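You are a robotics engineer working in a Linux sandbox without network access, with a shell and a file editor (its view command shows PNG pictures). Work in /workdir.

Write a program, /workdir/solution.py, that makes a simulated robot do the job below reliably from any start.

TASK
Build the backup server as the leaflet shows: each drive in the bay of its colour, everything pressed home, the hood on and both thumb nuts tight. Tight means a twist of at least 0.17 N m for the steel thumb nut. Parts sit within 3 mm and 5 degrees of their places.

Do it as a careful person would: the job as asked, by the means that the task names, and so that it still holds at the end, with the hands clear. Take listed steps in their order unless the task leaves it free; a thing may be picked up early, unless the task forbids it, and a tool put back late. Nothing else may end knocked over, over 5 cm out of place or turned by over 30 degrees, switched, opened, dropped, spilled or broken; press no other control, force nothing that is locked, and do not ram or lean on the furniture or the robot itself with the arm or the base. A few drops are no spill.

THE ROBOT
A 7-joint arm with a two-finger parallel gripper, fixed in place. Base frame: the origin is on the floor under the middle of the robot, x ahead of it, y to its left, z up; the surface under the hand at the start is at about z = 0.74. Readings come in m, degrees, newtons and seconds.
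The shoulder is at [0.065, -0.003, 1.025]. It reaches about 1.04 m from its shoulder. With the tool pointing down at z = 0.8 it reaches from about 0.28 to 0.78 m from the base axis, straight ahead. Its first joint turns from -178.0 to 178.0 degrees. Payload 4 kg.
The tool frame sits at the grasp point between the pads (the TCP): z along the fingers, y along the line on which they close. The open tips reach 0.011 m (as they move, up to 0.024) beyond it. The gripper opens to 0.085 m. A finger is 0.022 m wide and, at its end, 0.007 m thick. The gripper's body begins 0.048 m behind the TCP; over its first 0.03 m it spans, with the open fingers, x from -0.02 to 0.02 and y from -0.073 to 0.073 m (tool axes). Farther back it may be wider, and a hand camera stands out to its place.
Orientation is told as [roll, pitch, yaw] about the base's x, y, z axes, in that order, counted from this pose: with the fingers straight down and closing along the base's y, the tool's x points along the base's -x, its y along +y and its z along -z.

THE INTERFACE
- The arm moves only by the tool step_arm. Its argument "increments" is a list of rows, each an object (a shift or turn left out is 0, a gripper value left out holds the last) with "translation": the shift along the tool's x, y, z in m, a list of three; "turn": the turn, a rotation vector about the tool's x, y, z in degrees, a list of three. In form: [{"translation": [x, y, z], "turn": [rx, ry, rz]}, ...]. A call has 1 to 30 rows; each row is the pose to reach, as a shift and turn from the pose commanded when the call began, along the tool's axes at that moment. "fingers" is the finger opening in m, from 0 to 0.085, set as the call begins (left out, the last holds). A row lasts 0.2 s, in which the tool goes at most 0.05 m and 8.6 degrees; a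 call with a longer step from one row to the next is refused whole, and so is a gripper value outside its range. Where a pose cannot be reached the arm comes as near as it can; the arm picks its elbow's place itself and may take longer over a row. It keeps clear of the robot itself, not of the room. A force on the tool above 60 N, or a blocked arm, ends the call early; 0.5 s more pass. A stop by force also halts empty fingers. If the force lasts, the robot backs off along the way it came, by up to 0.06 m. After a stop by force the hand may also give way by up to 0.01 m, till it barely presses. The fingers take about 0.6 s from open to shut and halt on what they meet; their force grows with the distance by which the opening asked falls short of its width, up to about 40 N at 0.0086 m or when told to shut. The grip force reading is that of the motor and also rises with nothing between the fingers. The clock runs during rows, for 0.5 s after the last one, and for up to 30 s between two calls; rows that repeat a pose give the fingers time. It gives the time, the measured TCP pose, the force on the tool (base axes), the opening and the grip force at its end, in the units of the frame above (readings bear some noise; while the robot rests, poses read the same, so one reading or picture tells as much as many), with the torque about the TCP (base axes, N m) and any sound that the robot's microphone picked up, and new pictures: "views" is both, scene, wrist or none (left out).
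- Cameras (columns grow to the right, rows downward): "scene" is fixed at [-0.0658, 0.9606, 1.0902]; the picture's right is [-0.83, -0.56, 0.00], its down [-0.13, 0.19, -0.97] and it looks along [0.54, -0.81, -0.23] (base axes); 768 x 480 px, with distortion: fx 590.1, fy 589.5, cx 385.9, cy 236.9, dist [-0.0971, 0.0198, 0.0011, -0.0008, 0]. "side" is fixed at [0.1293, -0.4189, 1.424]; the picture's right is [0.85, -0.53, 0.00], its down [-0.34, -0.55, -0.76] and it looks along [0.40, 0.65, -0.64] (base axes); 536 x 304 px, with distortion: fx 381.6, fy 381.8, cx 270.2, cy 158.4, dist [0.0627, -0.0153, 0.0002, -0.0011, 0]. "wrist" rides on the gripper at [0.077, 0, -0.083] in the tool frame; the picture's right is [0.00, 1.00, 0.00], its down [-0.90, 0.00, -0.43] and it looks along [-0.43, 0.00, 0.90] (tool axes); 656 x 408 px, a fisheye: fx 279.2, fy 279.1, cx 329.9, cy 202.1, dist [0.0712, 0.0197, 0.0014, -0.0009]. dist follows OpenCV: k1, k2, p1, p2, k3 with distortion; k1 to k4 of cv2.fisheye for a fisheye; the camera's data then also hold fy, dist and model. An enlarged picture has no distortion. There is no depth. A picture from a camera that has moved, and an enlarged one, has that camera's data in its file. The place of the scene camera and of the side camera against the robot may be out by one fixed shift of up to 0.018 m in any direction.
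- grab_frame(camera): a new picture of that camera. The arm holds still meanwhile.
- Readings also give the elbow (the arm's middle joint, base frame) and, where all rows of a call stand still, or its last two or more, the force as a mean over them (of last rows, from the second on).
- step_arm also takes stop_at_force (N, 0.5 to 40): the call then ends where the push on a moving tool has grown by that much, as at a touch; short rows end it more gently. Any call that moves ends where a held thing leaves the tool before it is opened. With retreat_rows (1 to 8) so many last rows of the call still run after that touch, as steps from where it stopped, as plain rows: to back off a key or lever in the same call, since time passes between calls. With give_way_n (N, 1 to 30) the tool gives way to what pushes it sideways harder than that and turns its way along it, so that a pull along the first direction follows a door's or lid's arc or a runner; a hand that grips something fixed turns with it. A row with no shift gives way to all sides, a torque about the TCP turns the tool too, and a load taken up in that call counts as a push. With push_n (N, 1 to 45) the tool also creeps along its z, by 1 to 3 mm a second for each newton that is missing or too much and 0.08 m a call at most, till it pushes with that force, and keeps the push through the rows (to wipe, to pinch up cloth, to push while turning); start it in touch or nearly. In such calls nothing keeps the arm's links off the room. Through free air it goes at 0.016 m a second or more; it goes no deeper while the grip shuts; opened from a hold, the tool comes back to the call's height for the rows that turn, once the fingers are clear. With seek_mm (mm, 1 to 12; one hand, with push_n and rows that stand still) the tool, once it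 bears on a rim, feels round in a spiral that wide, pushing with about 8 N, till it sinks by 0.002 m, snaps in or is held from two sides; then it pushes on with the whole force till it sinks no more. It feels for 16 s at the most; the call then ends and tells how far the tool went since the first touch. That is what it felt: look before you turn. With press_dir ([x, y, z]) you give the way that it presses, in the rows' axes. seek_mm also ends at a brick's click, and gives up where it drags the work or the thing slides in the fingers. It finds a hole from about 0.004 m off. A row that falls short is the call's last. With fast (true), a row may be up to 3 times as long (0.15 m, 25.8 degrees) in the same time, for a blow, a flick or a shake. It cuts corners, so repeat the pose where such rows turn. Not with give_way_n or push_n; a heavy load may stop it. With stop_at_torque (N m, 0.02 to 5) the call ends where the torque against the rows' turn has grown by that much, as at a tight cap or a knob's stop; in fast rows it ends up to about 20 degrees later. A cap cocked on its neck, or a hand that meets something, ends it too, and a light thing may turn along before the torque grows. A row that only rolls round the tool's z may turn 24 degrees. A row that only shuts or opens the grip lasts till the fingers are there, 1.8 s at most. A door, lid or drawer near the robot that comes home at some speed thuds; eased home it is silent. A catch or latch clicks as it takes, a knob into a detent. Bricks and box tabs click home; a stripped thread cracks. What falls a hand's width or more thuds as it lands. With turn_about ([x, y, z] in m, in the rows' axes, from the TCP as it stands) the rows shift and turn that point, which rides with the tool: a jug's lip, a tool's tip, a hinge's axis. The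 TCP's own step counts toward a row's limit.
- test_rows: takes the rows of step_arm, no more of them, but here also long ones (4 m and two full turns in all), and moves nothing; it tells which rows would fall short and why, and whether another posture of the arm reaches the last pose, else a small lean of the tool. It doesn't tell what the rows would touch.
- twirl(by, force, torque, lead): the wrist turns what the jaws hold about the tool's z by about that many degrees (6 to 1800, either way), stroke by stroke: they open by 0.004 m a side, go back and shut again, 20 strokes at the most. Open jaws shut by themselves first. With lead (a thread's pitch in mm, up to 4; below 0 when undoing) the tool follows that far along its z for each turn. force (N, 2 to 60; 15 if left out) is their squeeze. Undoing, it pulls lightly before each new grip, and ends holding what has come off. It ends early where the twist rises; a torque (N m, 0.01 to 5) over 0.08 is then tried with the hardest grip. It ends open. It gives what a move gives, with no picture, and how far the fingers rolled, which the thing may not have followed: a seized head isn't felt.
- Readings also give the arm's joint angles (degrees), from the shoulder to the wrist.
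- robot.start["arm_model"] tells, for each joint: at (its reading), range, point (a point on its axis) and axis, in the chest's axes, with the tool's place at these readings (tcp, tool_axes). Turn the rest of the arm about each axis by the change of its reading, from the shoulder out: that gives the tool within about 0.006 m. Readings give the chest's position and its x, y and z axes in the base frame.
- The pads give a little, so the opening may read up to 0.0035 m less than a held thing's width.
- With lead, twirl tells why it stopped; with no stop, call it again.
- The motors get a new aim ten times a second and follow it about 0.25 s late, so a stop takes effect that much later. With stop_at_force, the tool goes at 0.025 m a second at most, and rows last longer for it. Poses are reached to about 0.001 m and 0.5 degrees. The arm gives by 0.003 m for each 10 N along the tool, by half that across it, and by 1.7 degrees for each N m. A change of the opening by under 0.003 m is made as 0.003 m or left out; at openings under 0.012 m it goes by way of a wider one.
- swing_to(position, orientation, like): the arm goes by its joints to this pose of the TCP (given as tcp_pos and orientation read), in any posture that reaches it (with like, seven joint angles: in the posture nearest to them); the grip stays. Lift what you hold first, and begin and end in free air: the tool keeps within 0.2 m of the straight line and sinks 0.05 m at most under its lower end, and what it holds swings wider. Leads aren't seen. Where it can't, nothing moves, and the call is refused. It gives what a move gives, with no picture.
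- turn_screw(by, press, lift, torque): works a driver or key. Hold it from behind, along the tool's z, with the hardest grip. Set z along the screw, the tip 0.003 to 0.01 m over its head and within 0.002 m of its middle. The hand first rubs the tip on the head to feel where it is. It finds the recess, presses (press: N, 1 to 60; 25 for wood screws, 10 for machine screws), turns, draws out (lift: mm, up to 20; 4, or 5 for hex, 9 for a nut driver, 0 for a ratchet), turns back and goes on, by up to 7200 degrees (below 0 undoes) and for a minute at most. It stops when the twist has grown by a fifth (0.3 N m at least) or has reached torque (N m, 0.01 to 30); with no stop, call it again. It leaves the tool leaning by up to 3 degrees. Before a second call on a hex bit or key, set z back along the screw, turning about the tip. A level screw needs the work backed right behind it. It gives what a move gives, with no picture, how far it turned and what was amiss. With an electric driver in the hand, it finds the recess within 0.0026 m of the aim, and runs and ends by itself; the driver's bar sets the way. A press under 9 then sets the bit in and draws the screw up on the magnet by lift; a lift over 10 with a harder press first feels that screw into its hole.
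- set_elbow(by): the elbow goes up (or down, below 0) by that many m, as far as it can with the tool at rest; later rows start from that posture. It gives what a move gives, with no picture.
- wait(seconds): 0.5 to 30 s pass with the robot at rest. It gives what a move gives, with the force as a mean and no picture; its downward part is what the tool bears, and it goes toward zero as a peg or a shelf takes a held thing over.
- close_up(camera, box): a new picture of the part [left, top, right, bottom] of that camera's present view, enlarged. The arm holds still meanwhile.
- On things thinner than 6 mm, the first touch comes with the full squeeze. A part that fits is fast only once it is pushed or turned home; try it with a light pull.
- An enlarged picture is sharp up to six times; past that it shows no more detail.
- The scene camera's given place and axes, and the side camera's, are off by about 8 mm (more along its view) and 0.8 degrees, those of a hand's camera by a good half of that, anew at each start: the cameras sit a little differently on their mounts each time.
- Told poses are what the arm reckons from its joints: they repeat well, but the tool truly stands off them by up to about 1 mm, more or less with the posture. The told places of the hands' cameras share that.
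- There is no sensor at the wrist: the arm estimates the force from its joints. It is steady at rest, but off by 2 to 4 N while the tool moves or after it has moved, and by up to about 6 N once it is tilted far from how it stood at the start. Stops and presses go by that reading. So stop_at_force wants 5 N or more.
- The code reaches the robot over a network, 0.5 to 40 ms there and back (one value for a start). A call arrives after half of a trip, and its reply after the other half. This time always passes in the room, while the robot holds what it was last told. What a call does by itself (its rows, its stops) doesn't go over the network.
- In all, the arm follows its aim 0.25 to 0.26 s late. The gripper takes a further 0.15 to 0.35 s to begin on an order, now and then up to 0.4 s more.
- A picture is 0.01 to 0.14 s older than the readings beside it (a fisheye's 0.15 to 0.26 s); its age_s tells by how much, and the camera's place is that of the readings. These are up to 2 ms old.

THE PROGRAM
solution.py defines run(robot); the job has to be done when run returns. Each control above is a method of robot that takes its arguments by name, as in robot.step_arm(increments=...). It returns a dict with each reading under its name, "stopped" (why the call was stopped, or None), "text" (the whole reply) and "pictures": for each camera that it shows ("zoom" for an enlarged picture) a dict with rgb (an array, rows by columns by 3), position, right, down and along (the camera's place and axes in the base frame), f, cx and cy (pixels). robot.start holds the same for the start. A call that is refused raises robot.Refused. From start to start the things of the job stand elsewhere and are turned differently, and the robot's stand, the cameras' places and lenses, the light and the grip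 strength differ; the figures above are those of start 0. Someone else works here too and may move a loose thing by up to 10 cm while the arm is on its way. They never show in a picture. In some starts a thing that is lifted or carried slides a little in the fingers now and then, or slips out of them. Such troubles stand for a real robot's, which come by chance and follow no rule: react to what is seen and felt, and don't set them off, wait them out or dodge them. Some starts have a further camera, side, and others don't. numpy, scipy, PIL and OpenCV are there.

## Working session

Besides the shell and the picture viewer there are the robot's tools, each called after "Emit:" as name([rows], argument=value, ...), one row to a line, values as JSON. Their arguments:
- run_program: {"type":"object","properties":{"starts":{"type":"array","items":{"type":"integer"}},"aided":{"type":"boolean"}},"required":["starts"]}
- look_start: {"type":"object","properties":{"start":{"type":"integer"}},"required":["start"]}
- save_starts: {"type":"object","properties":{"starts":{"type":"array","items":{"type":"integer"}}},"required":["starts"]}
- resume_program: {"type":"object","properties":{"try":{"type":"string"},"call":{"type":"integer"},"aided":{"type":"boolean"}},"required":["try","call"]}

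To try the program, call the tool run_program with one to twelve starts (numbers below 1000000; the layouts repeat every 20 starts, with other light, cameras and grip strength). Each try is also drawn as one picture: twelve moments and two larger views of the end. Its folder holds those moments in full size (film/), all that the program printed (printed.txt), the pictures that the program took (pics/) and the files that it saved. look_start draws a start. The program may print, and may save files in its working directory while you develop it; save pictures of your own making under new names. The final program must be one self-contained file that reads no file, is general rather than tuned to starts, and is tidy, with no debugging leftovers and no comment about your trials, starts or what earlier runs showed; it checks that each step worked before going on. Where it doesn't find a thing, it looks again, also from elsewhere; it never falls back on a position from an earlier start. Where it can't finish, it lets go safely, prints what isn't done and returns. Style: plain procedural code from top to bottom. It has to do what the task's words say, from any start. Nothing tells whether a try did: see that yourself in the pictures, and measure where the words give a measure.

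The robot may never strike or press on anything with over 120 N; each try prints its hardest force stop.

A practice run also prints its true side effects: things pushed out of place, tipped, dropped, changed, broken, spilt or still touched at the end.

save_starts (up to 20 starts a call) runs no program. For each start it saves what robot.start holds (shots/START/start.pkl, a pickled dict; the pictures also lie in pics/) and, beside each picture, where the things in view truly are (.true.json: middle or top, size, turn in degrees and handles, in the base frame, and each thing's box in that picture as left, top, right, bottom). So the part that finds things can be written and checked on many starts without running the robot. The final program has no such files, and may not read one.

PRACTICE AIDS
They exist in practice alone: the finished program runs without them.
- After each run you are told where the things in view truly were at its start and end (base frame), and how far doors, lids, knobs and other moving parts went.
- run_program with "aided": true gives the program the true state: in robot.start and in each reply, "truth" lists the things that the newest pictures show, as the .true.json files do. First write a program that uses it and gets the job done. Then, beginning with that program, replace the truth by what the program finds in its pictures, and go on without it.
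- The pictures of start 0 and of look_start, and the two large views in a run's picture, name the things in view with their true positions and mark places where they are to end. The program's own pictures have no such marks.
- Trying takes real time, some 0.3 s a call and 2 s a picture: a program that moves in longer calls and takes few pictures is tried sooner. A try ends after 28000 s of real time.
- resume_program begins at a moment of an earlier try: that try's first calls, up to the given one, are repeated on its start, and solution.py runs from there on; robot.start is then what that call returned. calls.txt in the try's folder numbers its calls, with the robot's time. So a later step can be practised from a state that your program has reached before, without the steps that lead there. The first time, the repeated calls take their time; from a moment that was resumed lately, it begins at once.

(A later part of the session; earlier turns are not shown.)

```bash
cd /workdir; mkdir -p dev; cat > dev/lib.py <<'E'
import numpy as np, cv2, pickle
from scipy.spatial.transform import Rotation as Rot
R0 = np.diag([-1.0, 1.0, -1.0])
S = {}
def rot_of(o): return Rot.from_euler('xyz', o, degrees=True).as_matrix() @ R0
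def down(yaw=0, pitch=0, roll=0): return Rot.from_euler('xyz', [roll, pitch, yaw], degrees=True).as_matrix() @ R0
def init(robot):
    S['r'] = robot; S['last'] = robot.start
    S['p'] = np.array(robot.start['tcp_pos']); S['R'] = rot_of(robot.start['orientation'])
def move(p=None, R=None, step=0.045, turn=8.0, hold=0, **kw):
    p0, Ra = S['p'], S['R']
    p = p0 if p is None else np.array(p, float); R = Ra if R is None else R
    d = Ra.T @ (p - p0); w = Rot.from_matrix(Ra.T @ R).as_rotvec(degrees=True)
    n = max(1, int(np.ceil(max(np.linalg.norm(d) / step, np.linalg.norm(w) / turn))))
    if n + hold > 30:
        move(p0 + (p - p0) / 2, Ra @ Rot.from_rotvec(w / 2, degrees=True).as_matrix(), step, turn, **kw)
        if S['last']['stopped']: return S['last']
        return move(p, R, step, turn, hold, **kw)
    rows = [{'translation': (d * k / n).tolist(), 'turn': (w * k / n).tolist()} for k in range(1, n + 1)]
    rows += [rows[-1]] * hold
    r = S['r'].step_arm(increments=rows, **kw); S['last'] = r
    if r['stopped']:
        S['p'] = np.array(r['tcp_pos']); S['R'] = rot_of(r['orientation'])
    else: S['p'], S['R'] = p, R
    return r
def show(r, tag=''):
    print(tag, r['clock'], r['tcp_pos'], r['orientation'], 'F', r['contact_force'], 'T', r['torque'], 'w', r['grip_width'], r['gripper_force'], 'stop', r['stopped'])
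E
cat > dev/e1.py <<'E'
def run(robot):
    init(robot)
    print(robot.start['truth'] if 'truth' in robot.start else None)
    r=robot.close_up(camera='scene', box=[130,130,370,330]); print(r['text']); print({k:v for k,v in r['pictures']['zoom'].items() if k!='rgb'}, r['pictures']['zoom']['rgb'].shape)
    r=move([0.50,0.25,1.05], down(0,-35), views='wrist'); show(r); print(r['text'])
    r=robot.close_up(camera='wrist', box=[200,80,460,280]); print({k:v for k,v in r['pictures']['zoom'].items() if k!='rgb'}, r['pictures']['zoom']['rgb'].shape)
    r=move([0.58,0.25,1.0], down(0,-35), views='wrist'); show(r)
    r=move([0.58,0.23,1.05], down(0,25), views='wrist'); show(r)
    r=robot.close_up(camera='wrist', box=[200,100,460,300])
    r=move([0.5,0.23,1.0], down(0,0), views='wrist'); show(r)
    r=robot.close_up(camera='wrist', box=[200,100,460,300])
E
cat dev/lib.py dev/e1.py > solution.py
```

```text
(no output)
```

Emit:
run_program(starts=[0], aided=true)

```text
start 0: the program ran to its end; ended at 8 s after 8 calls; force stops 0; side effects: none; picture: runs/002_start0/film.png
truly, at the start (base frame, m): cooling fan middle [0.382, 0.218, 0.778], turned -86.0 degrees; dust filter middle [0.4, -0.035, 0.785], turned -90.0 degrees; clear server hood middle [0.53, 0.513, 0.825], turned -90.0 degrees; memory module middle [0.385, 0.45, 0.763], turned -90.0 degrees; memory module middle [0.335, 0.45, 0.763], turned -90.0 degrees; heat sink middle [0.417, 0.537, 0.764], turned -14.0 degrees; boot stick middle [0.4, -0.105, 0.77], turned -90.0 degrees; red disk drive middle [0.545, 0.003, 0.798], turned -90.0 degrees; orange disk drive middle [0.545, -0.138, 0.798], turned -90.0 degrees; yellow disk drive middle [0.545, -0.091, 0.798], turned -90.0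 degrees; green disk drive middle [0.545, 0.05, 0.798], turned -90.0 degrees; blue disk drive middle [0.545, -0.044, 0.798], turned -90.0 degrees; steel thumb nut middle [0.394, 0.276, 0.755], turned -66.0 degrees; steel thumb nut middle [0.462, -0.033, 0.755], turned -135.0 degrees; blue work board middle [0.46, 0.23, 0.753], turned -90.0 degrees; server base middle [0.51, 0.23, 0.823], turned -90.0 degrees
truly, at the end (base frame, m): cooling fan middle [0.382, 0.218, 0.778], turned -86.0 degrees; dust filter middle [0.4, -0.035, 0.785], turned -90.0 degrees; clear server hood middle [0.53, 0.513, 0.825], turned -90.0 degrees; memory module middle [0.385, 0.45, 0.763], turned -90.0 degrees; memory module middle [0.335, 0.45, 0.763], turned -90.0 degrees; heat sink middle [0.417, 0.537, 0.764], turned -14.0 degrees; boot stick middle [0.4, -0.105, 0.77], turned -90.0 degrees; red disk drive middle [0.545, 0.003, 0.798], turned -90.0 degrees; orange disk drive middle [0.545, -0.138, 0.798], turned -90.0 degrees; yellow disk drive middle [0.545, -0.091, 0.798], turned -90.0 degrees; green disk drive middle [0.545, 0.05, 0.798], turned -90.0 degrees; blue disk drive middle [0.545, -0.044, 0.798], turned -90.0 degrees; steel thumb nut middle [0.394, 0.276, 0.755], turned -66.0 degrees; steel thumb nut middle [0.462, -0.033, 0.755], turned -135.0 degrees; server base middle [0.51, 0.23, 0.823], turned -90.0 degrees; blue work board middle [0.46, 0.23, 0.753], turned -90.0 degrees
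0.1], 'yaw': -90.0, 'tilt': 0, 'foot_top_z': [0.748, 0.848]}, {'name': 'yellow disk drive', 'centre': [0.545, -0.091, 0.798], 'size': [0.015, 0.07, 0.1], 'yaw': -90.0, 'tilt': 0, 'foot_top_z': [0.748, 0.848]}, {'name': 'green disk drive', 'centre': [0.545, 0.05, 0.798], 'size': [0.015, 0.07, 0.1], 'yaw': -90.0, 'tilt': 0, 'foot_top_z': [0.748, 0.848]}, {'name': 'blue disk drive', 'centre': [0.545, -0.044, 0.798], 'size': [0.015, 0.07, 0.1], 'yaw': -90.0, 'tilt': 0, 'foot_top_z': [0.748, 0.848]}, {'name': 'steel thumb nut', 'centre': [0.394, 0.276, 0.755], 'size': [0.024, 0.024, 0.015], 'yaw': -66.0, 'tilt': 0, 'foot_top_z': [0.748, 0.763]}, {'name': 'steel thumb nut', 'centre': [0.462, -0.033, 0.755], 'size': [0.024, 0.024, 0.015], 'yaw': -135.0, 'tilt': 0, 'foot_top_z': [0.748, 0.763]}, {'name': 'blue work board', 'centre': [0.46, 0.23, 0.753], 'size': [0.83, 0.33, 0.026], 'yaw': -90.0, 'tilt': 0, 'foot_top_z': [0.74, 0.766]}, {'name': 'server base', 'centre': [0.51, 0.23, 0.823], 'size': [0.252, 0.162, 0.15], 'yaw': -90.0, 'tilt': 0, 'foot_top_z': [0.748, 0.898]}]
2.35 times; it has an f, cx and cy of its own
{'position': array([-0.0658,  0.9606,  1.0902]), 'right': array([-0.8292, -0.559 ,  0.    ]), 'down': array([-0.1281,  0.1901, -0.9734]), 'along': array([ 0.5441, -0.8071, -0.2292]), 'f': 1385.8, 'cx': 709.3, 'cy': 256.9, 'age_s': 0.102} (480, 768, 3)
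 2.1 [0.5, 0.249, 1.0501] [0.2, -34.9, 0.1] F [-1.0, -0.9, 0.0] T [-0.07, -0.07, -0.07] w 0.0853 0.0 stop None
clock: 2.1
tcp_pos: [0.5, 0.249, 1.0501]
orientation: [0.2, -34.9, 0.1]
contact_force: [-1.0, -0.9, 0.0]
torque: [-0.07, -0.07, -0.07]
grip_width: 0.0853
gripper_force: 0.0
joint angles: [49.7, 10.4, 7.9, 105.0, 32.3, 42.1, 117.9]
elbow: [0.1139, 0.055, 1.438]
joints allow a turn about the tool's z of: [360.0, -60.0]
chest position: [-0.0001, 0.0001, 1.0248]
chest axes: [[1.0, 0.0, 0.0], [0.0, 1.0, 0.0], [0.0, 0.0, 1.0]]
{'position': array([0.3895, 0.2487, 1.0739]), 'right': array([-0.004 ,  1.    ,  0.0012]), 'down': array([0.4943, 0.0009, 0.8693]), 'along': array([ 0.8693,  0.0041, -0.4943]), 'f': 630.2, 'cx': 327.6, 'cy': 386.7, 'age_s': 0.19} (656, 656, 3)
 3.3 [0.5804, 0.2497, 0.9995] [0.1, -34.9, 0.1] F [-1.1, -1.5, 0.0] T [-0.04, -0.19, 0.18] w 0.0853 0.0 stop None
 5.6 [0.5793, 0.2319, 1.0431] [0.5, 16.0, 0.1] F [-0.8, 0.9, -0.2] T [-0.02, -0.14, -0.23] w 0.0853 0.1 stop None
 7.5 [0.5075, 0.2324, 0.981] [0.5, -8.8, -0.1] F [0.6, -1.1, -0.6] T [0.0, 0.02, -0.02] w 0.0853 0.1 stop None
```

```bash
cd /workdir; ls runs/*/ runs/002_start0/pics; cat runs/002_start0/calls.txt; cat runs/002_start0/printed.txt | cut -c1-600
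```

```text
runs/002_start0/:
calls.txt
film
film.png
pics
printed.txt
solution.py

runs/002_start0/pics:
000_scene.json
000_scene.png
000_side.json
000_side.png
000_wrist.json
000_wrist.png
001_zoom.json
001_zoom.png
002_wrist.json
002_wrist.png
003_zoom.json
003_zoom.png
004_wrist.json
004_wrist.png
005_wrist.json
005_wrist.png
007_zoom.json
007_zoom.png
008_wrist.json
008_wrist.png
009_zoom.json
009_zoom.png
1 0.1 s close_up
2 2.1 s step_arm
3 2.2 s close_up
4 3.3 s step_arm
5 5.6 s step_arm
6 5.6 s close_up
7 7.5 s step_arm
8 7.5 s close_up
[{'name': 'cooling fan', 'centre': [0.382, 0.218, 0.778], 'size': [0.02, 0.06, 0.06], 'yaw': -86.0, 'tilt': 0, 'foot_top_z': [0.748, 0.808]}, {'name': 'dust filter', 'centre': [0.4, -0.035, 0.785], 'size': [0.006, 0.06, 0.075], 'yaw': -90.0, 'tilt': 0, 'foot_top_z': [0.748, 0.823]}, {'name': 'clear server hood', 'centre': [0.53, 0.513, 0.825], 'size': [0.244, 0.154, 0.154], 'yaw': -90.0, 'tilt': 0, 'foot_top_z': [0.748, 0.902]}, {'name': 'memory module', 'centre': [0.385, 0.45, 0.763], 'size': [0.068, 0.004, 0.03], 'yaw': -90.0, 'tilt': 0, 'foot_top_z': [0.748, 0.778]}, {'name': 'memory module
2.35 times; it has an f, cx and cy of its own
{'position': array([-0.0658,  0.9606,  1.0902]), 'right': array([-0.8292, -0.559 ,  0.    ]), 'down': array([-0.1281,  0.1901, -0.9734]), 'along': array([ 0.5441, -0.8071, -0.2292]), 'f': 1385.8, 'cx': 709.3, 'cy': 256.9, 'age_s': 0.102} (480, 768, 3)
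 2.1 [0.5, 0.249, 1.0501] [0.2, -34.9, 0.1] F [-1.0, -0.9, 0.0] T [-0.07, -0.07, -0.07] w 0.0853 0.0 stop None
clock: 2.1
tcp_pos: [0.5, 0.249, 1.0501]
orientation: [0.2, -34.9, 0.1]
contact_force: [-1.0, -0.9, 0.0]
torque: [-0.07, -0.07, -0.07]
grip_width: 0.0853
gripper_force: 0.0
joint angles: [49.7, 10.4, 7.9, 105.0, 32.3, 42.1, 117.9]
elbow: [0.1139, 0.055, 1.438]
joints allow a turn about the tool's z of: [360.0, -60.0]
chest position: [-0.0001, 0.0001, 1.0248]
chest axes: [[1.0, 0.0, 0.0], [0.0, 1.0, 0.0], [0.0, 0.0, 1.0]]
{'position': array([0.3895, 0.2487, 1.0739]), 'right': array([-0.004 ,  1.    ,  0.0012]), 'down': array([0.4943, 0.0009, 0.8693]), 'along': array([ 0.8693,  0.0041, -0.4943]), 'f': 630.2, 'cx': 327.6, 'cy': 386.7, 'age_s': 0.19} (656, 656, 3)
 3.3 [0.5804, 0.2497, 0.9995] [0.1, -34.9, 0.1] F [-1.1, -1.5, 0.0] T [-0.04, -0.19, 0.18] w 0.0853 0.0 stop None
 5.6 [0.5793, 0.2319, 1.0431] [0.5, 16.0, 0.1] F [-0.8, 0.9, -0.2] T [-0.02, -0.14, -0.23] w 0.0853 0.1 stop None
 7.5 [0.5075, 0.2324, 0.981] [0.5, -8.8, -0.1] F [0.6, -1.1, -0.6] T [0.0, 0.02, -0.02] w 0.0853 0.1 stop None
```

View /workdir/runs/002_start0/pics/003_zoom.png

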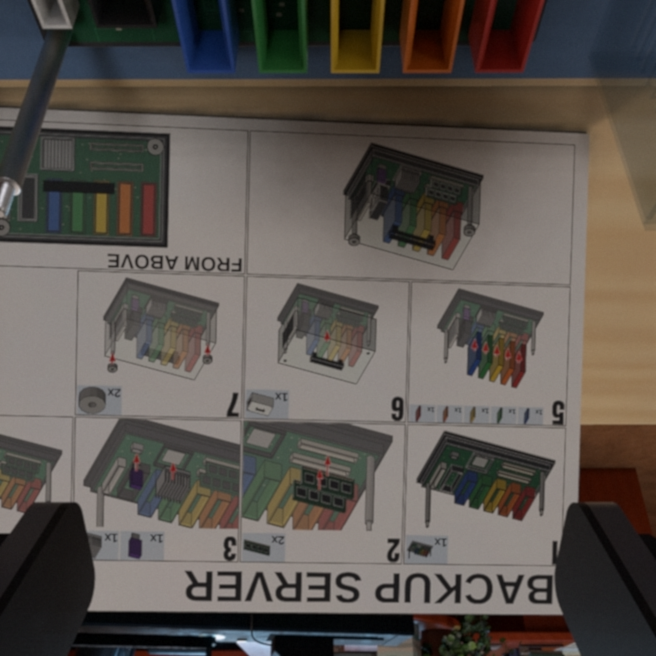

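View /workdir/runs/002_start0/pics/004_wrist.png

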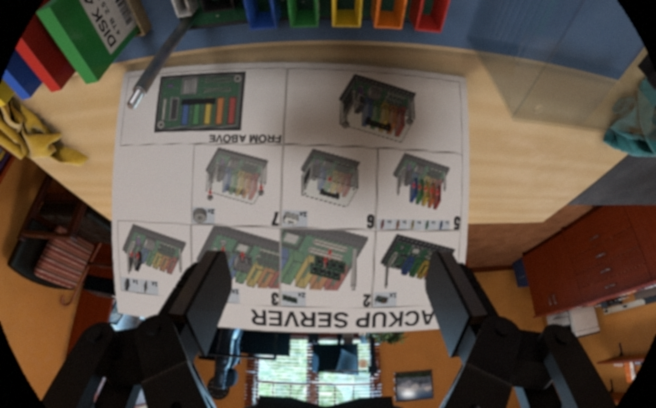

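View /workdir/runs/002_start0/pics/007_zoom.png

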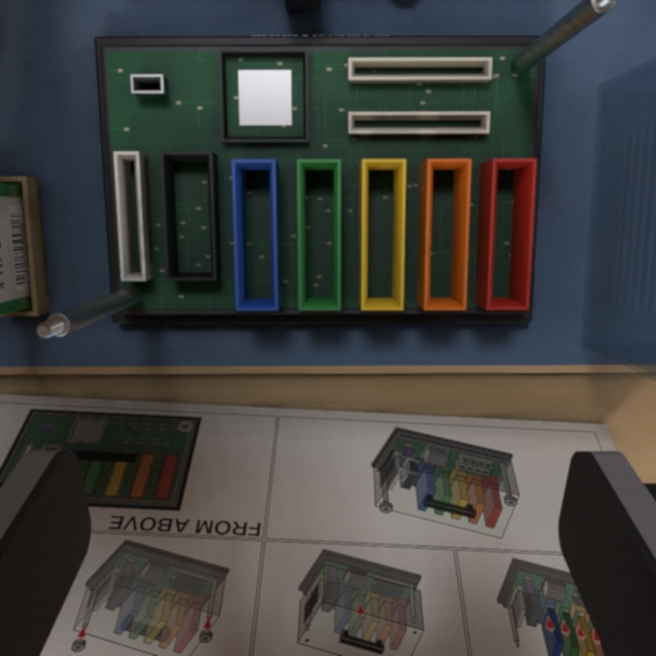

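View /workdir/runs/002_start0/pics/008_wrist.png

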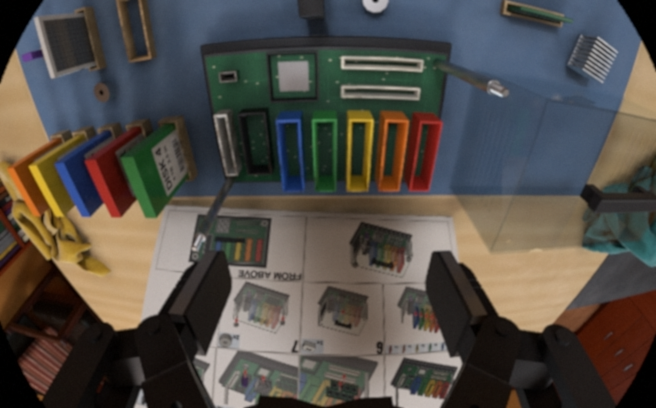

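```bash
cd /workdir; cat > dev/e1.py <<'E'
def z(robot,name,box):
    r=robot.close_up(camera='wrist', box=box)
    cv2.imwrite(name+'.png', r['pictures']['zoom']['rgb'][::-1,::-1,::-1])
def run(robot):
    init(robot)
    r=move([0.58,0.23,1.06], down(0,-35), views='wrist'); show(r)
    for i,x in enumerate([130,205,280,355]):
        z(robot,f'L0_{i}',[x,130,x+105,235])
    r=move([0.60,0.31,1.06], down(0,-38), views='wrist'); show(r)
    z(robot,'La',[270,120,400,250])
    r=move([0.60,0.13,1.06], down(0,-38), views='wrist'); show(r)
    z(robot,'Lb',[260,120,390,250])
E
cat dev/lib.py dev/e1.py > solution.py
```

```text
(no output)
```

Emit:
run_program(starts=[0])

```text
start 0: the program ran to its end; ended at 7 s after 9 calls; force stops 0; side effects: none; picture: runs/003_start0/film.png
truly, at the start (base frame, m): cooling fan middle [0.382, 0.218, 0.778], turned -86.0 degrees; dust filter middle [0.4, -0.035, 0.785], turned -90.0 degrees; clear server hood middle [0.53, 0.513, 0.825], turned -90.0 degrees; memory module middle [0.385, 0.45, 0.763], turned -90.0 degrees; memory module middle [0.335, 0.45, 0.763], turned -90.0 degrees; heat sink middle [0.417, 0.537, 0.764], turned -14.0 degrees; boot stick middle [0.4, -0.105, 0.77], turned -90.0 degrees; red disk drive middle [0.545, 0.003, 0.798], turned -90.0 degrees; orange disk drive middle [0.545, -0.138, 0.798], turned -90.0 degrees; yellow disk drive middle [0.545, -0.091, 0.798], turned -90.0 degrees; green disk drive middle [0.545, 0.05, 0.798], turned -90.0 degrees; blue disk drive middle [0.545, -0.044, 0.798], turned -90.0 degrees; steel thumb nut middle [0.394, 0.276, 0.755], turned -66.0 degrees; steel thumb nut middle [0.462, -0.033, 0.755], turned -135.0 degrees; blue work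 board middle [0.46, 0.23, 0.753], turned -90.0 degrees; server base middle [0.51, 0.23, 0.823], turned -90.0 degrees
truly, at the end (base frame, m): cooling fan middle [0.382, 0.218, 0.778], turned -86.0 degrees; dust filter middle [0.4, -0.035, 0.785], turned -90.0 degrees; clear server hood middle [0.53, 0.513, 0.825], turned -90.0 degrees; memory module middle [0.385, 0.45, 0.763], turned -90.0 degrees; memory module middle [0.335, 0.45, 0.763], turned -90.0 degrees; heat sink middle [0.417, 0.537, 0.764], turned -14.0 degrees; boot stick middle [0.4, -0.105, 0.77], turned -90.0 degrees; red disk drive middle [0.545, 0.003, 0.798], turned -90.0 degrees; orange disk drive middle [0.545, -0.138, 0.798], turned -90.0 degrees; yellow disk drive middle [0.545, -0.091, 0.798], turned -90.0 degrees; green disk drive middle [0.545, 0.05, 0.798], turned -90.0 degrees; blue disk drive middle [0.545, -0.044, 0.798], turned -90.0 degrees; steel thumb nut middle [0.394, 0.276, 0.755], turned -66.0 degrees; steel thumb nut middle [0.462, -0.033, 0.755], turned -135.0 degrees; server leaflet middle [0.744, 0.197, 0.873], turned -93.0 degrees; server base middle [0.51, 0.23, 0.823], turned -90.0 degrees
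 2.9 [0.5794, 0.2301, 1.0602] [0.0, -34.9, -0.1] F [-1.0, -1.4, 0.4] T [0.05, 0.07, 0.24] w 0.0853 0.0 stop None
 4.8 [0.6003, 0.3096, 1.0597] [0.3, -38.0, -0.2] F [0.1, -0.9, 0.4] T [-0.1, 0.17, -0.01] w 0.0853 0.0 stop None
 6.9 [0.6005, 0.1308, 1.0595] [0.3, -38.0, -0.2] F [0.1, -0.6, 2.2] T [-0.07, 0.21, -0.03] w 0.0853 0.1 stop None
```

```bash
cd /workdir; ls runs/003_start0 . ; cat > dev/mont.py <<'E'
import sys,cv2,numpy as np
def mont(out,files,cols=2,w=None):
    ims=[cv2.imread(f) if isinstance(f,str) else f for f in files]
    if w: ims=[cv2.resize(i,(w,int(i.shape[0]*w/i.shape[1])),interpolation=cv2.INTER_AREA if w<i.shape[1] else cv2.INTER_CUBIC) for i in ims]
    H=max(i.shape[0] for i in ims);W=max(i.shape[1] for i in ims)
    rows=(len(ims)+cols-1)//cols
    M=np.zeros((rows*H,cols*W,3),np.uint8)
    for k,i in enumerate(ims):
        M[k//cols*H:k//cols*H+i.shape[0],k%cols*W:k%cols*W+i.shape[1]]=i
    cv2.imwrite(out,M)
if __name__=='__main__':
    mont(sys.argv[1],sys.argv[4:],int(sys.argv[2]),int(sys.argv[3]) or None)
E
mkdir -p v; python3 dev/mont.py v/a.png 2 0 runs/003_start0/L0_3.png runs/003_start0/L0_2.png runs/003_start0/La.png runs/003_start0/Lb.png
```

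```text
.:
dev
pics
runs
shots
solution.py
start0
tab.py

runs/003_start0:
L0_0.png
L0_1.png
L0_2.png
L0_3.png
La.png
Lb.png
calls.txt
film
film.png
pics
printed.txt
solution.py
```

View /workdir/v/a.png

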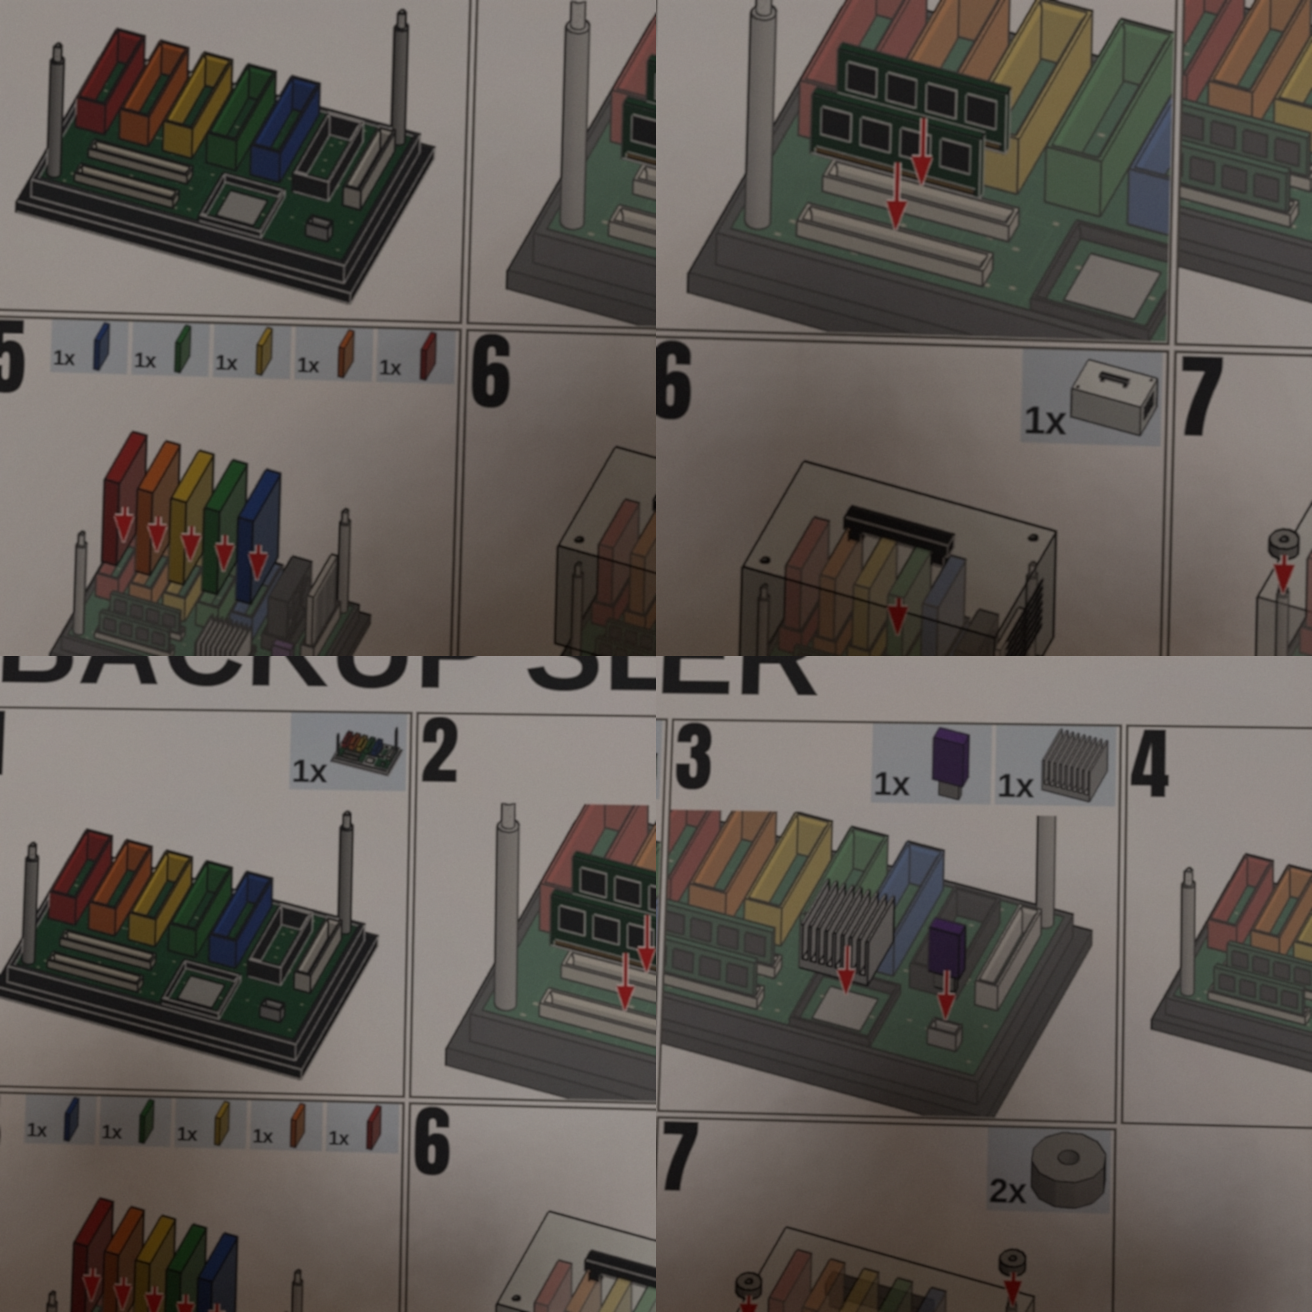

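```bash
cd /workdir; python3 - <<'E'
import re
s=open('dev/lib.py').read()
s=s.replace("    if r['stopped']:\n","    if r['stopped'] or np.linalg.norm(np.array(r['tcp_pos'])-p)>0.004 or 'short' in r['text']:\n        print('   !!', r['stopped'], [l for l in r['text'].split('\\n') if ':' not in l[:22] or 'short' in l])\n")
open('dev/lib.py','w').write(s)
E
cat > dev/e1.py <<'E'
def z(robot,name,box,flip=True):
    r=robot.close_up(camera='wrist', box=box)
    im=r['pictures']['zoom']['rgb']
    cv2.imwrite(name+'.png', im[::-1,::-1,::-1] if flip else im[:,:,::-1])
def lookat(robot,name,tgt,dist,R,half=55):
    # put target on the optical axis
    ax=R@np.array([-0.43,0,0.90]); ax/=np.linalg.norm(ax)
    cam=np.array(tgt)-ax*dist
    p=cam-R@np.array([0.077,0,-0.083])
    r=move(p,R); show(r,name)
    z(robot,name,[330-half,202-half,330+half,202+half])
def run(robot):
    init(robot)
    r=move([0.45,0.23,1.1], down(0,-38))
    r=move([0.62,0.05,1.07], down(0,-38), views='wrist'); show(r)
    z(robot,'L4',[270,130,390,250])
    lookat(robot,'Ltop',[0.69,0.12,0.79],0.26,down(0,-15),65)
    lookat(robot,'Lfin',[0.69,0.27,0.79],0.26,down(0,-15),50)
    lookat(robot,'L6',[0.744,0.23,0.87],0.24,down(0,-38),55)
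    lookat(robot,'L7',[0.744,0.14,0.87],0.24,down(0,-38),55)
    move([0.45,0.23,1.1], down(0,0))
    lookat(robot,'hood',[0.53,0.513,0.85],0.32,down(0,0),130)
    lookat(robot,'mem',[0.36,0.45,0.76],0.2,down(0,0),80)
    lookat(robot,'sink',[0.417,0.537,0.764],0.25,down(0,0),50)
    lookat(robot,'fan',[0.382,0.24,0.77],0.22,down(0,0),80)
    move(S['p']+[0,0,0.1])
    lookat(robot,'filter',[0.4,-0.04,0.77],0.25,down(0,0),100)
    lookat(robot,'drives',[0.545,-0.044,0.8],0.28,down(0,0),130)
    lookat(robot,'base',[0.51,0.23,0.8],0.3,down(0,0),140)
E
cat dev/lib.py dev/e1.py > solution.py
```

```text
(no output)
```

Emit:
run_program(starts=[0])

```text
start 0: the program ran to its end; ended at 33 s after 27 calls; force stops 0; side effects: none; picture: runs/004_start0/film.png
truly, at the start (base frame, m): cooling fan middle [0.382, 0.218, 0.778], turned -86.0 degrees; dust filter middle [0.4, -0.035, 0.785], turned -90.0 degrees; clear server hood middle [0.53, 0.513, 0.825], turned -90.0 degrees; memory module middle [0.385, 0.45, 0.763], turned -90.0 degrees; memory module middle [0.335, 0.45, 0.763], turned -90.0 degrees; heat sink middle [0.417, 0.537, 0.764], turned -14.0 degrees; boot stick middle [0.4, -0.105, 0.77], turned -90.0 degrees; red disk drive middle [0.545, 0.003, 0.798], turned -90.0 degrees; orange disk drive middle [0.545, -0.138, 0.798], turned -90.0 degrees; yellow disk drive middle [0.545, -0.091, 0.798], turned -90.0 degrees; green disk drive middle [0.545, 0.05, 0.798], turned -90.0 degrees; blue disk drive middle [0.545, -0.044, 0.798], turned -90.0 degrees; steel thumb nut middle [0.394, 0.276, 0.755], turned -66.0 degrees; steel thumb nut middle [0.462, -0.033, 0.755], turned -135.0 degrees; blue work board middle [0.46,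 0.23, 0.753], turned -90.0 degrees; server base middle [0.51, 0.23, 0.823], turned -90.0 degrees
truly, at the end (base frame, m): cooling fan middle [0.382, 0.218, 0.778], turned -86.0 degrees; dust filter middle [0.4, -0.035, 0.785], turned -90.0 degrees; clear server hood middle [0.53, 0.513, 0.825], turned -90.0 degrees; memory module middle [0.385, 0.45, 0.763], turned -90.0 degrees; memory module middle [0.335, 0.45, 0.763], turned -90.0 degrees; heat sink middle [0.417, 0.537, 0.764], turned -14.0 degrees; boot stick middle [0.4, -0.105, 0.77], turned -90.0 degrees; red disk drive middle [0.545, 0.003, 0.798], turned -90.0 degrees; orange disk drive middle [0.545, -0.138, 0.798], turned -90.0 degrees; yellow disk drive middle [0.545, -0.091, 0.798], turned -90.0 degrees; green disk drive middle [0.545, 0.05, 0.798], turned -90.0 degrees; blue disk drive middle [0.545, -0.044, 0.798], turned -90.0 degrees; steel thumb nut middle [0.394, 0.276, 0.755], turned -66.0 degrees; steel thumb nut middle [0.462, -0.033, 0.755], turned -135.0 degrees; server base middle [0.51, 0.23, 0.823], turned -90.0 degrees; blue work board middle [0.46, 0.23, 0.753], turned -90.0 degrees
 4.4 [0.6198, 0.0514, 1.0701] [0.1, -37.9, 0.0] F [0.0, -1.7, 0.3] T [-0.09, 0.19, 0.12] w 0.0853 0.0 stop None
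Ltop 5.8 [0.6162, 0.1217, 0.9275] [0.0, -14.9, -0.1] F [-0.3, -1.6, 1.3] T [0.03, -0.06, 0.13] w 0.0853 0.1 stop None
Lfin 7.9 [0.6172, 0.2691, 0.9276] [0.1, -15.0, -0.1] F [-0.1, -0.3, 0.3] T [-0.21, 0.05, -0.14] w 0.0853 0.1 stop None
L6 9.1 [0.6411, 0.2294, 0.9586] [0.2, -38.0, -0.2] F [-0.4, -1.8, -0.8] T [0.05, -0.12, 0.04] w 0.0853 0.1 stop None
L7 10.1 [0.6412, 0.1398, 0.9593] [0.2, -38.1, 0.0] F [1.0, -2.7, -0.5] T [0.15, 0.21, 0.2] w 0.0853 0.1 stop None
hood 17.3 [0.4682, 0.5107, 1.0544] [0.1, -0.3, 0.0] F [-0.1, -0.7, 2.2] T [0.02, 0.03, -0.05] w 0.0853 0.1 stop None
mem 20.4 [0.3511, 0.4504, 0.8575] [0.0, -0.2, 0.0] F [-1.0, -0.7, 0.6] T [-0.03, -0.05, -0.11] w 0.0853 0.0 stop None
sink 22.4 [0.3863, 0.5368, 0.9067] [0.0, -0.2, 0.0] F [-1.3, -1.5, -0.5] T [0.0, -0.21, -0.14] w 0.0853 0.2 stop None
fan 25.1 [0.3639, 0.2411, 0.8856] [0.0, -0.2, 0.0] F [0.3, -1.1, -1.2] T [0.09, 0.1, -0.11] w 0.0853 0.1 stop None
filter 29.2 [0.3697, -0.0394, 0.9122] [0.2, -0.1, 0.0] F [-0.5, -0.2, 1.2] T [0.03, 0.19, 0.01] w 0.0853 0.2 stop None
drives 31.3 [0.5007, -0.0442, 0.9702] [0.0, -0.2, 0.0] F [-0.7, -0.1, -0.7] T [-0.08, 0.08, -0.06] w 0.0853 0.2 stop None
base 33.3 [0.4576, 0.2303, 0.988] [-0.2, -0.2, -0.1] F [-1.2, -1.6, -0.1] T [0.13, -0.31, -0.18] w 0.0853 0.1 stop None
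```

```bash
cd /workdir; d=runs/004_start0; python3 dev/mont.py v/a.png 2 0 $d/L4.png $d/Ltop.png $d/Lfin.png $d/L6.png; python3 dev/mont.py v/b.png 2 0 $d/hood.png $d/mem.png $d/sink.png $d/fan.png;  python3 dev/mont.py v/c.png 2 0 $d/filter.png $d/drives.png $d/base.png $d/L7.png
```

```text
(no output)
```

View /workdir/v/a.png

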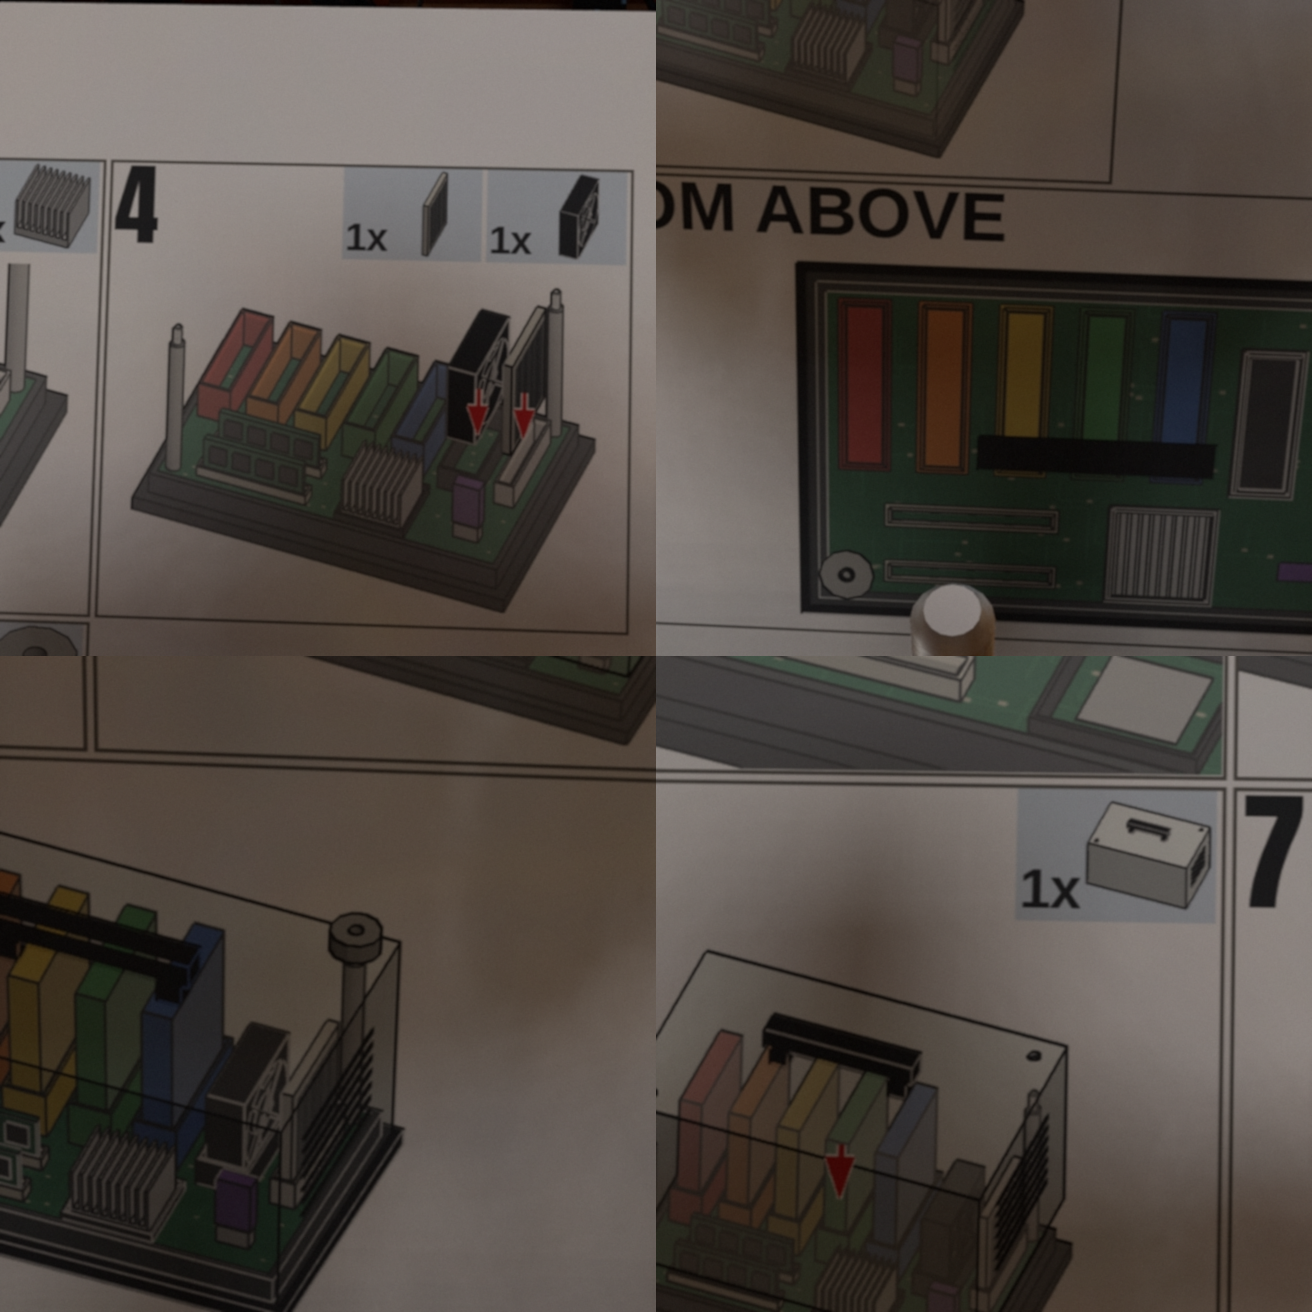

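View /workdir/v/b.png

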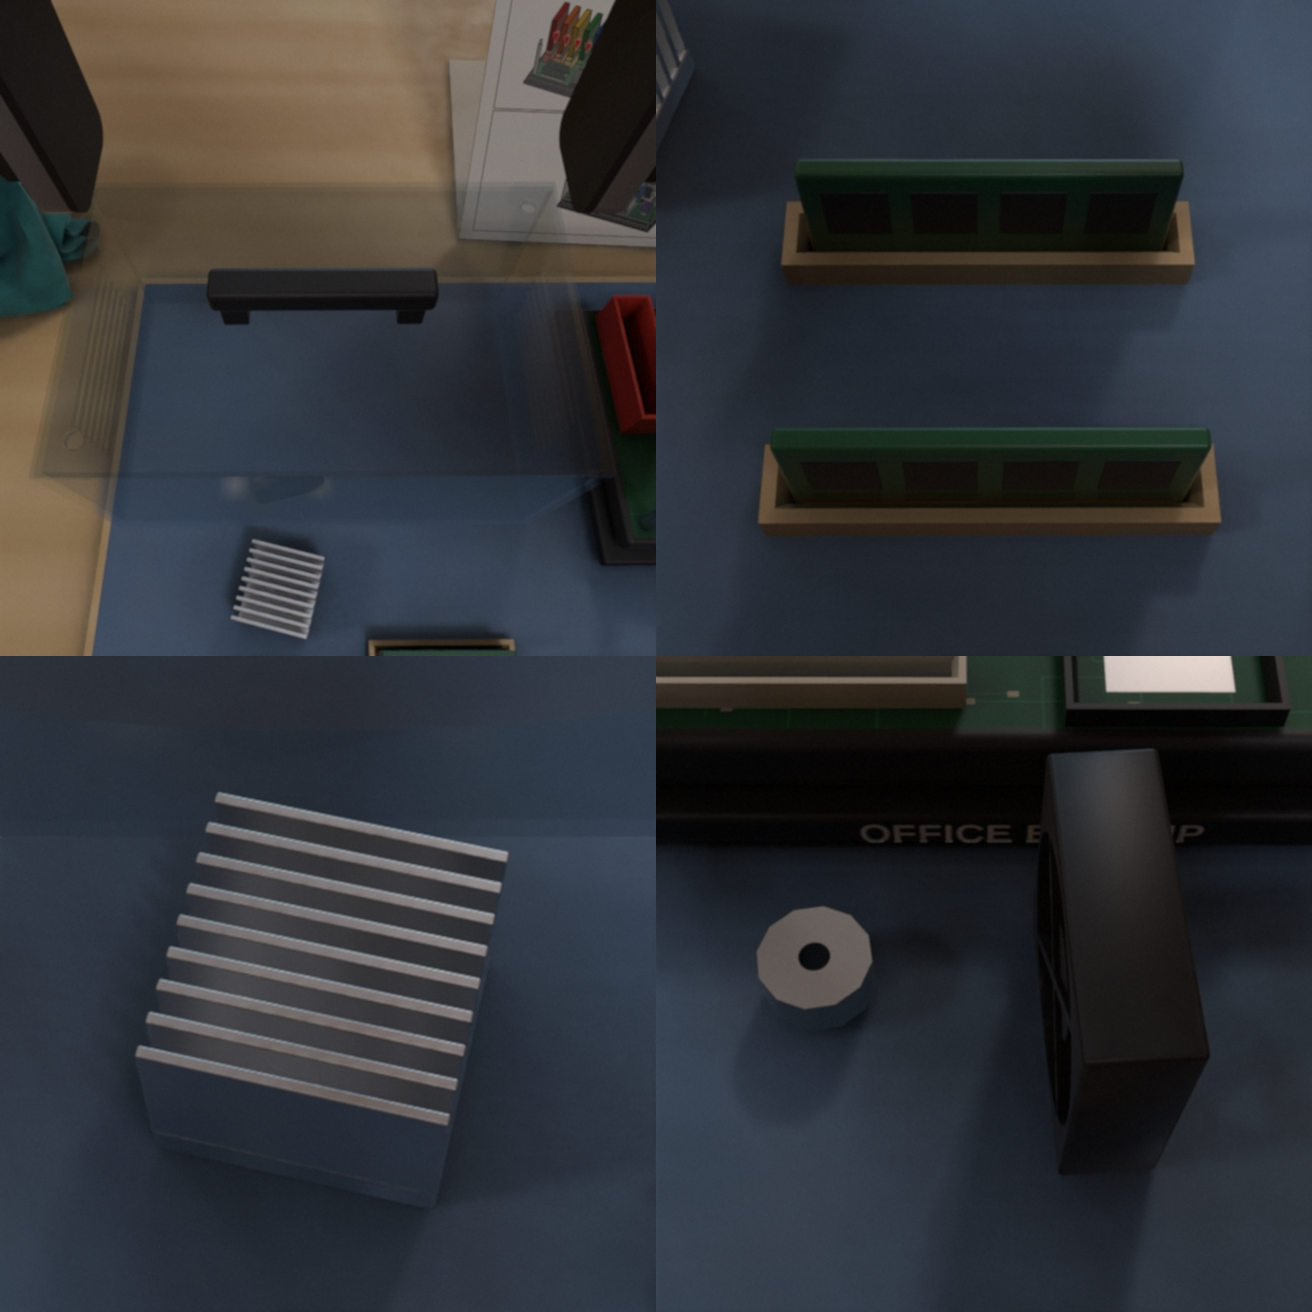

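View /workdir/v/c.png

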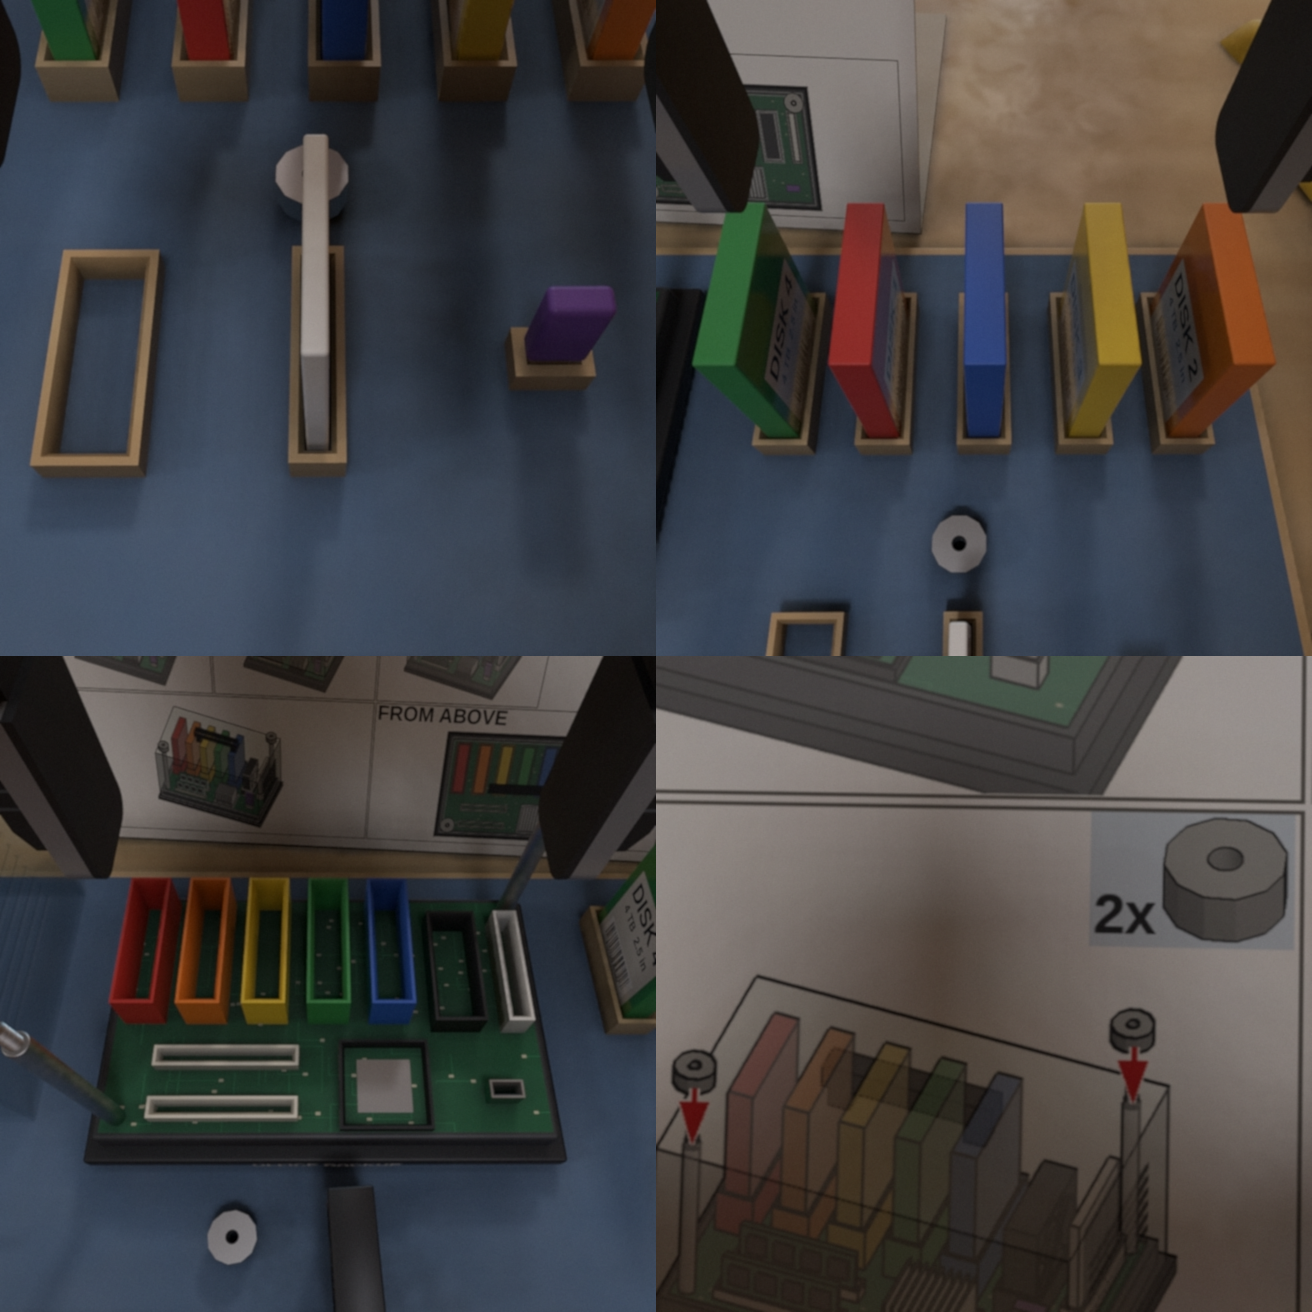

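Emit:
look_start(start=16)

```text
clock: 0.0
tcp_pos: [0.2911, 0.3558, 1.0491]
orientation: [-0.1, 0.0, 0.0]
contact_force: [0.0, 0.0, 0.0]
torque: [0.0, 0.0, 0.0]
grip_width: 0.0852
gripper_force: 0.1
joint angles: [56.3, 16.3, -0.8, 86.5, 0.3, 77.2, 122.9]
elbow: [0.1298, 0.095, 1.4289]
chest position: [-0.0, -0.0001, 1.0248]
chest axes: [[1.0, -0.0002, 0.0], [0.0002, 1.0, 0.0], [0.0, 0.0, 1.0]]
pictures: runs/005_start16/pics/000_scene.png, runs/005_start16/pics/000_wrist.png, runs/005_start16/pics/000_side.png
```

```bash
cd /workdir; python3 dev/mont.py v/a.png 4 480 $(for s in 1 2 3 4 5 6 7 8 9 10 11 12 13 14 15 16 17 18 19 0; do echo shots/$s/pics/000_wrist.png; done); python3 - <<'E'
import json,glob
for s in range(20):
    seen={}
    for f in sorted(glob.glob(f'shots/{s}/pics/*.true.json')):
        for t in json.load(open(f))['things']:
            k=(t['name'],tuple(t.get('centre',[0])))
            seen[k]=t
    print(s,[(t['name'][:8],t['centre'],t.get('tilt'),t.get('foot_top_z')) for t in seen.values() if t.get('tilt') or ('nut' in t['name'] and t['centre'][2]<.754)], [(t['centre'],t['yaw'],t['size']) for t in seen.values() if 'leaflet' in t['name']], set(t['name'] for t in seen.values() if not any(k in t['name'] for k in 'nut drive memory fan filter hood sink stick board base'.split())))
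E
```

```text
0 [] [] set()
1 [('steel th', [0.384, 0.11, 0.749], 15, [0.738, 0.76])] [] set()
2 [] [] {'duster'}
3 [('steel th', [0.33, 0.365, 0.747], 0, [0.74, 0.755])] [] set()
4 [('steel th', [0.332, 0.534, 0.747], 0, [0.74, 0.755])] [] set()
5 [('steel th', [0.335, 0.277, 0.749], 15, [0.737, 0.761])] [] set()
6 [('steel th', [0.384, 0.187, 0.749], 15, [0.738, 0.76])] [] set()
7 [] [] set()
8 [] [] set()
9 [] [] set()
10 [('steel th', [0.435, 0.013, 0.749], 15, [0.737, 0.761])] [] set()
11 [('steel th', [0.43, 0.208, 0.751], 90, [0.735, 0.767])] [] set()
12 [('steel th', [0.335, 0.291, 0.749], 14, [0.739, 0.759])] [] set()
13 [('steel th', [0.335, 0.219, 0.749], 14, [0.738, 0.76])] [] set()
14 [] [] set()
15 [] [] set()
16 [('steel th', [0.287, 0.375, 0.751], 55, [0.734, 0.768])] [] set()
17 [('steel th', [0.335, 0.274, 0.749], 14, [0.738, 0.76])] [] set()
18 [] [] set()
19 [] [] set()
```

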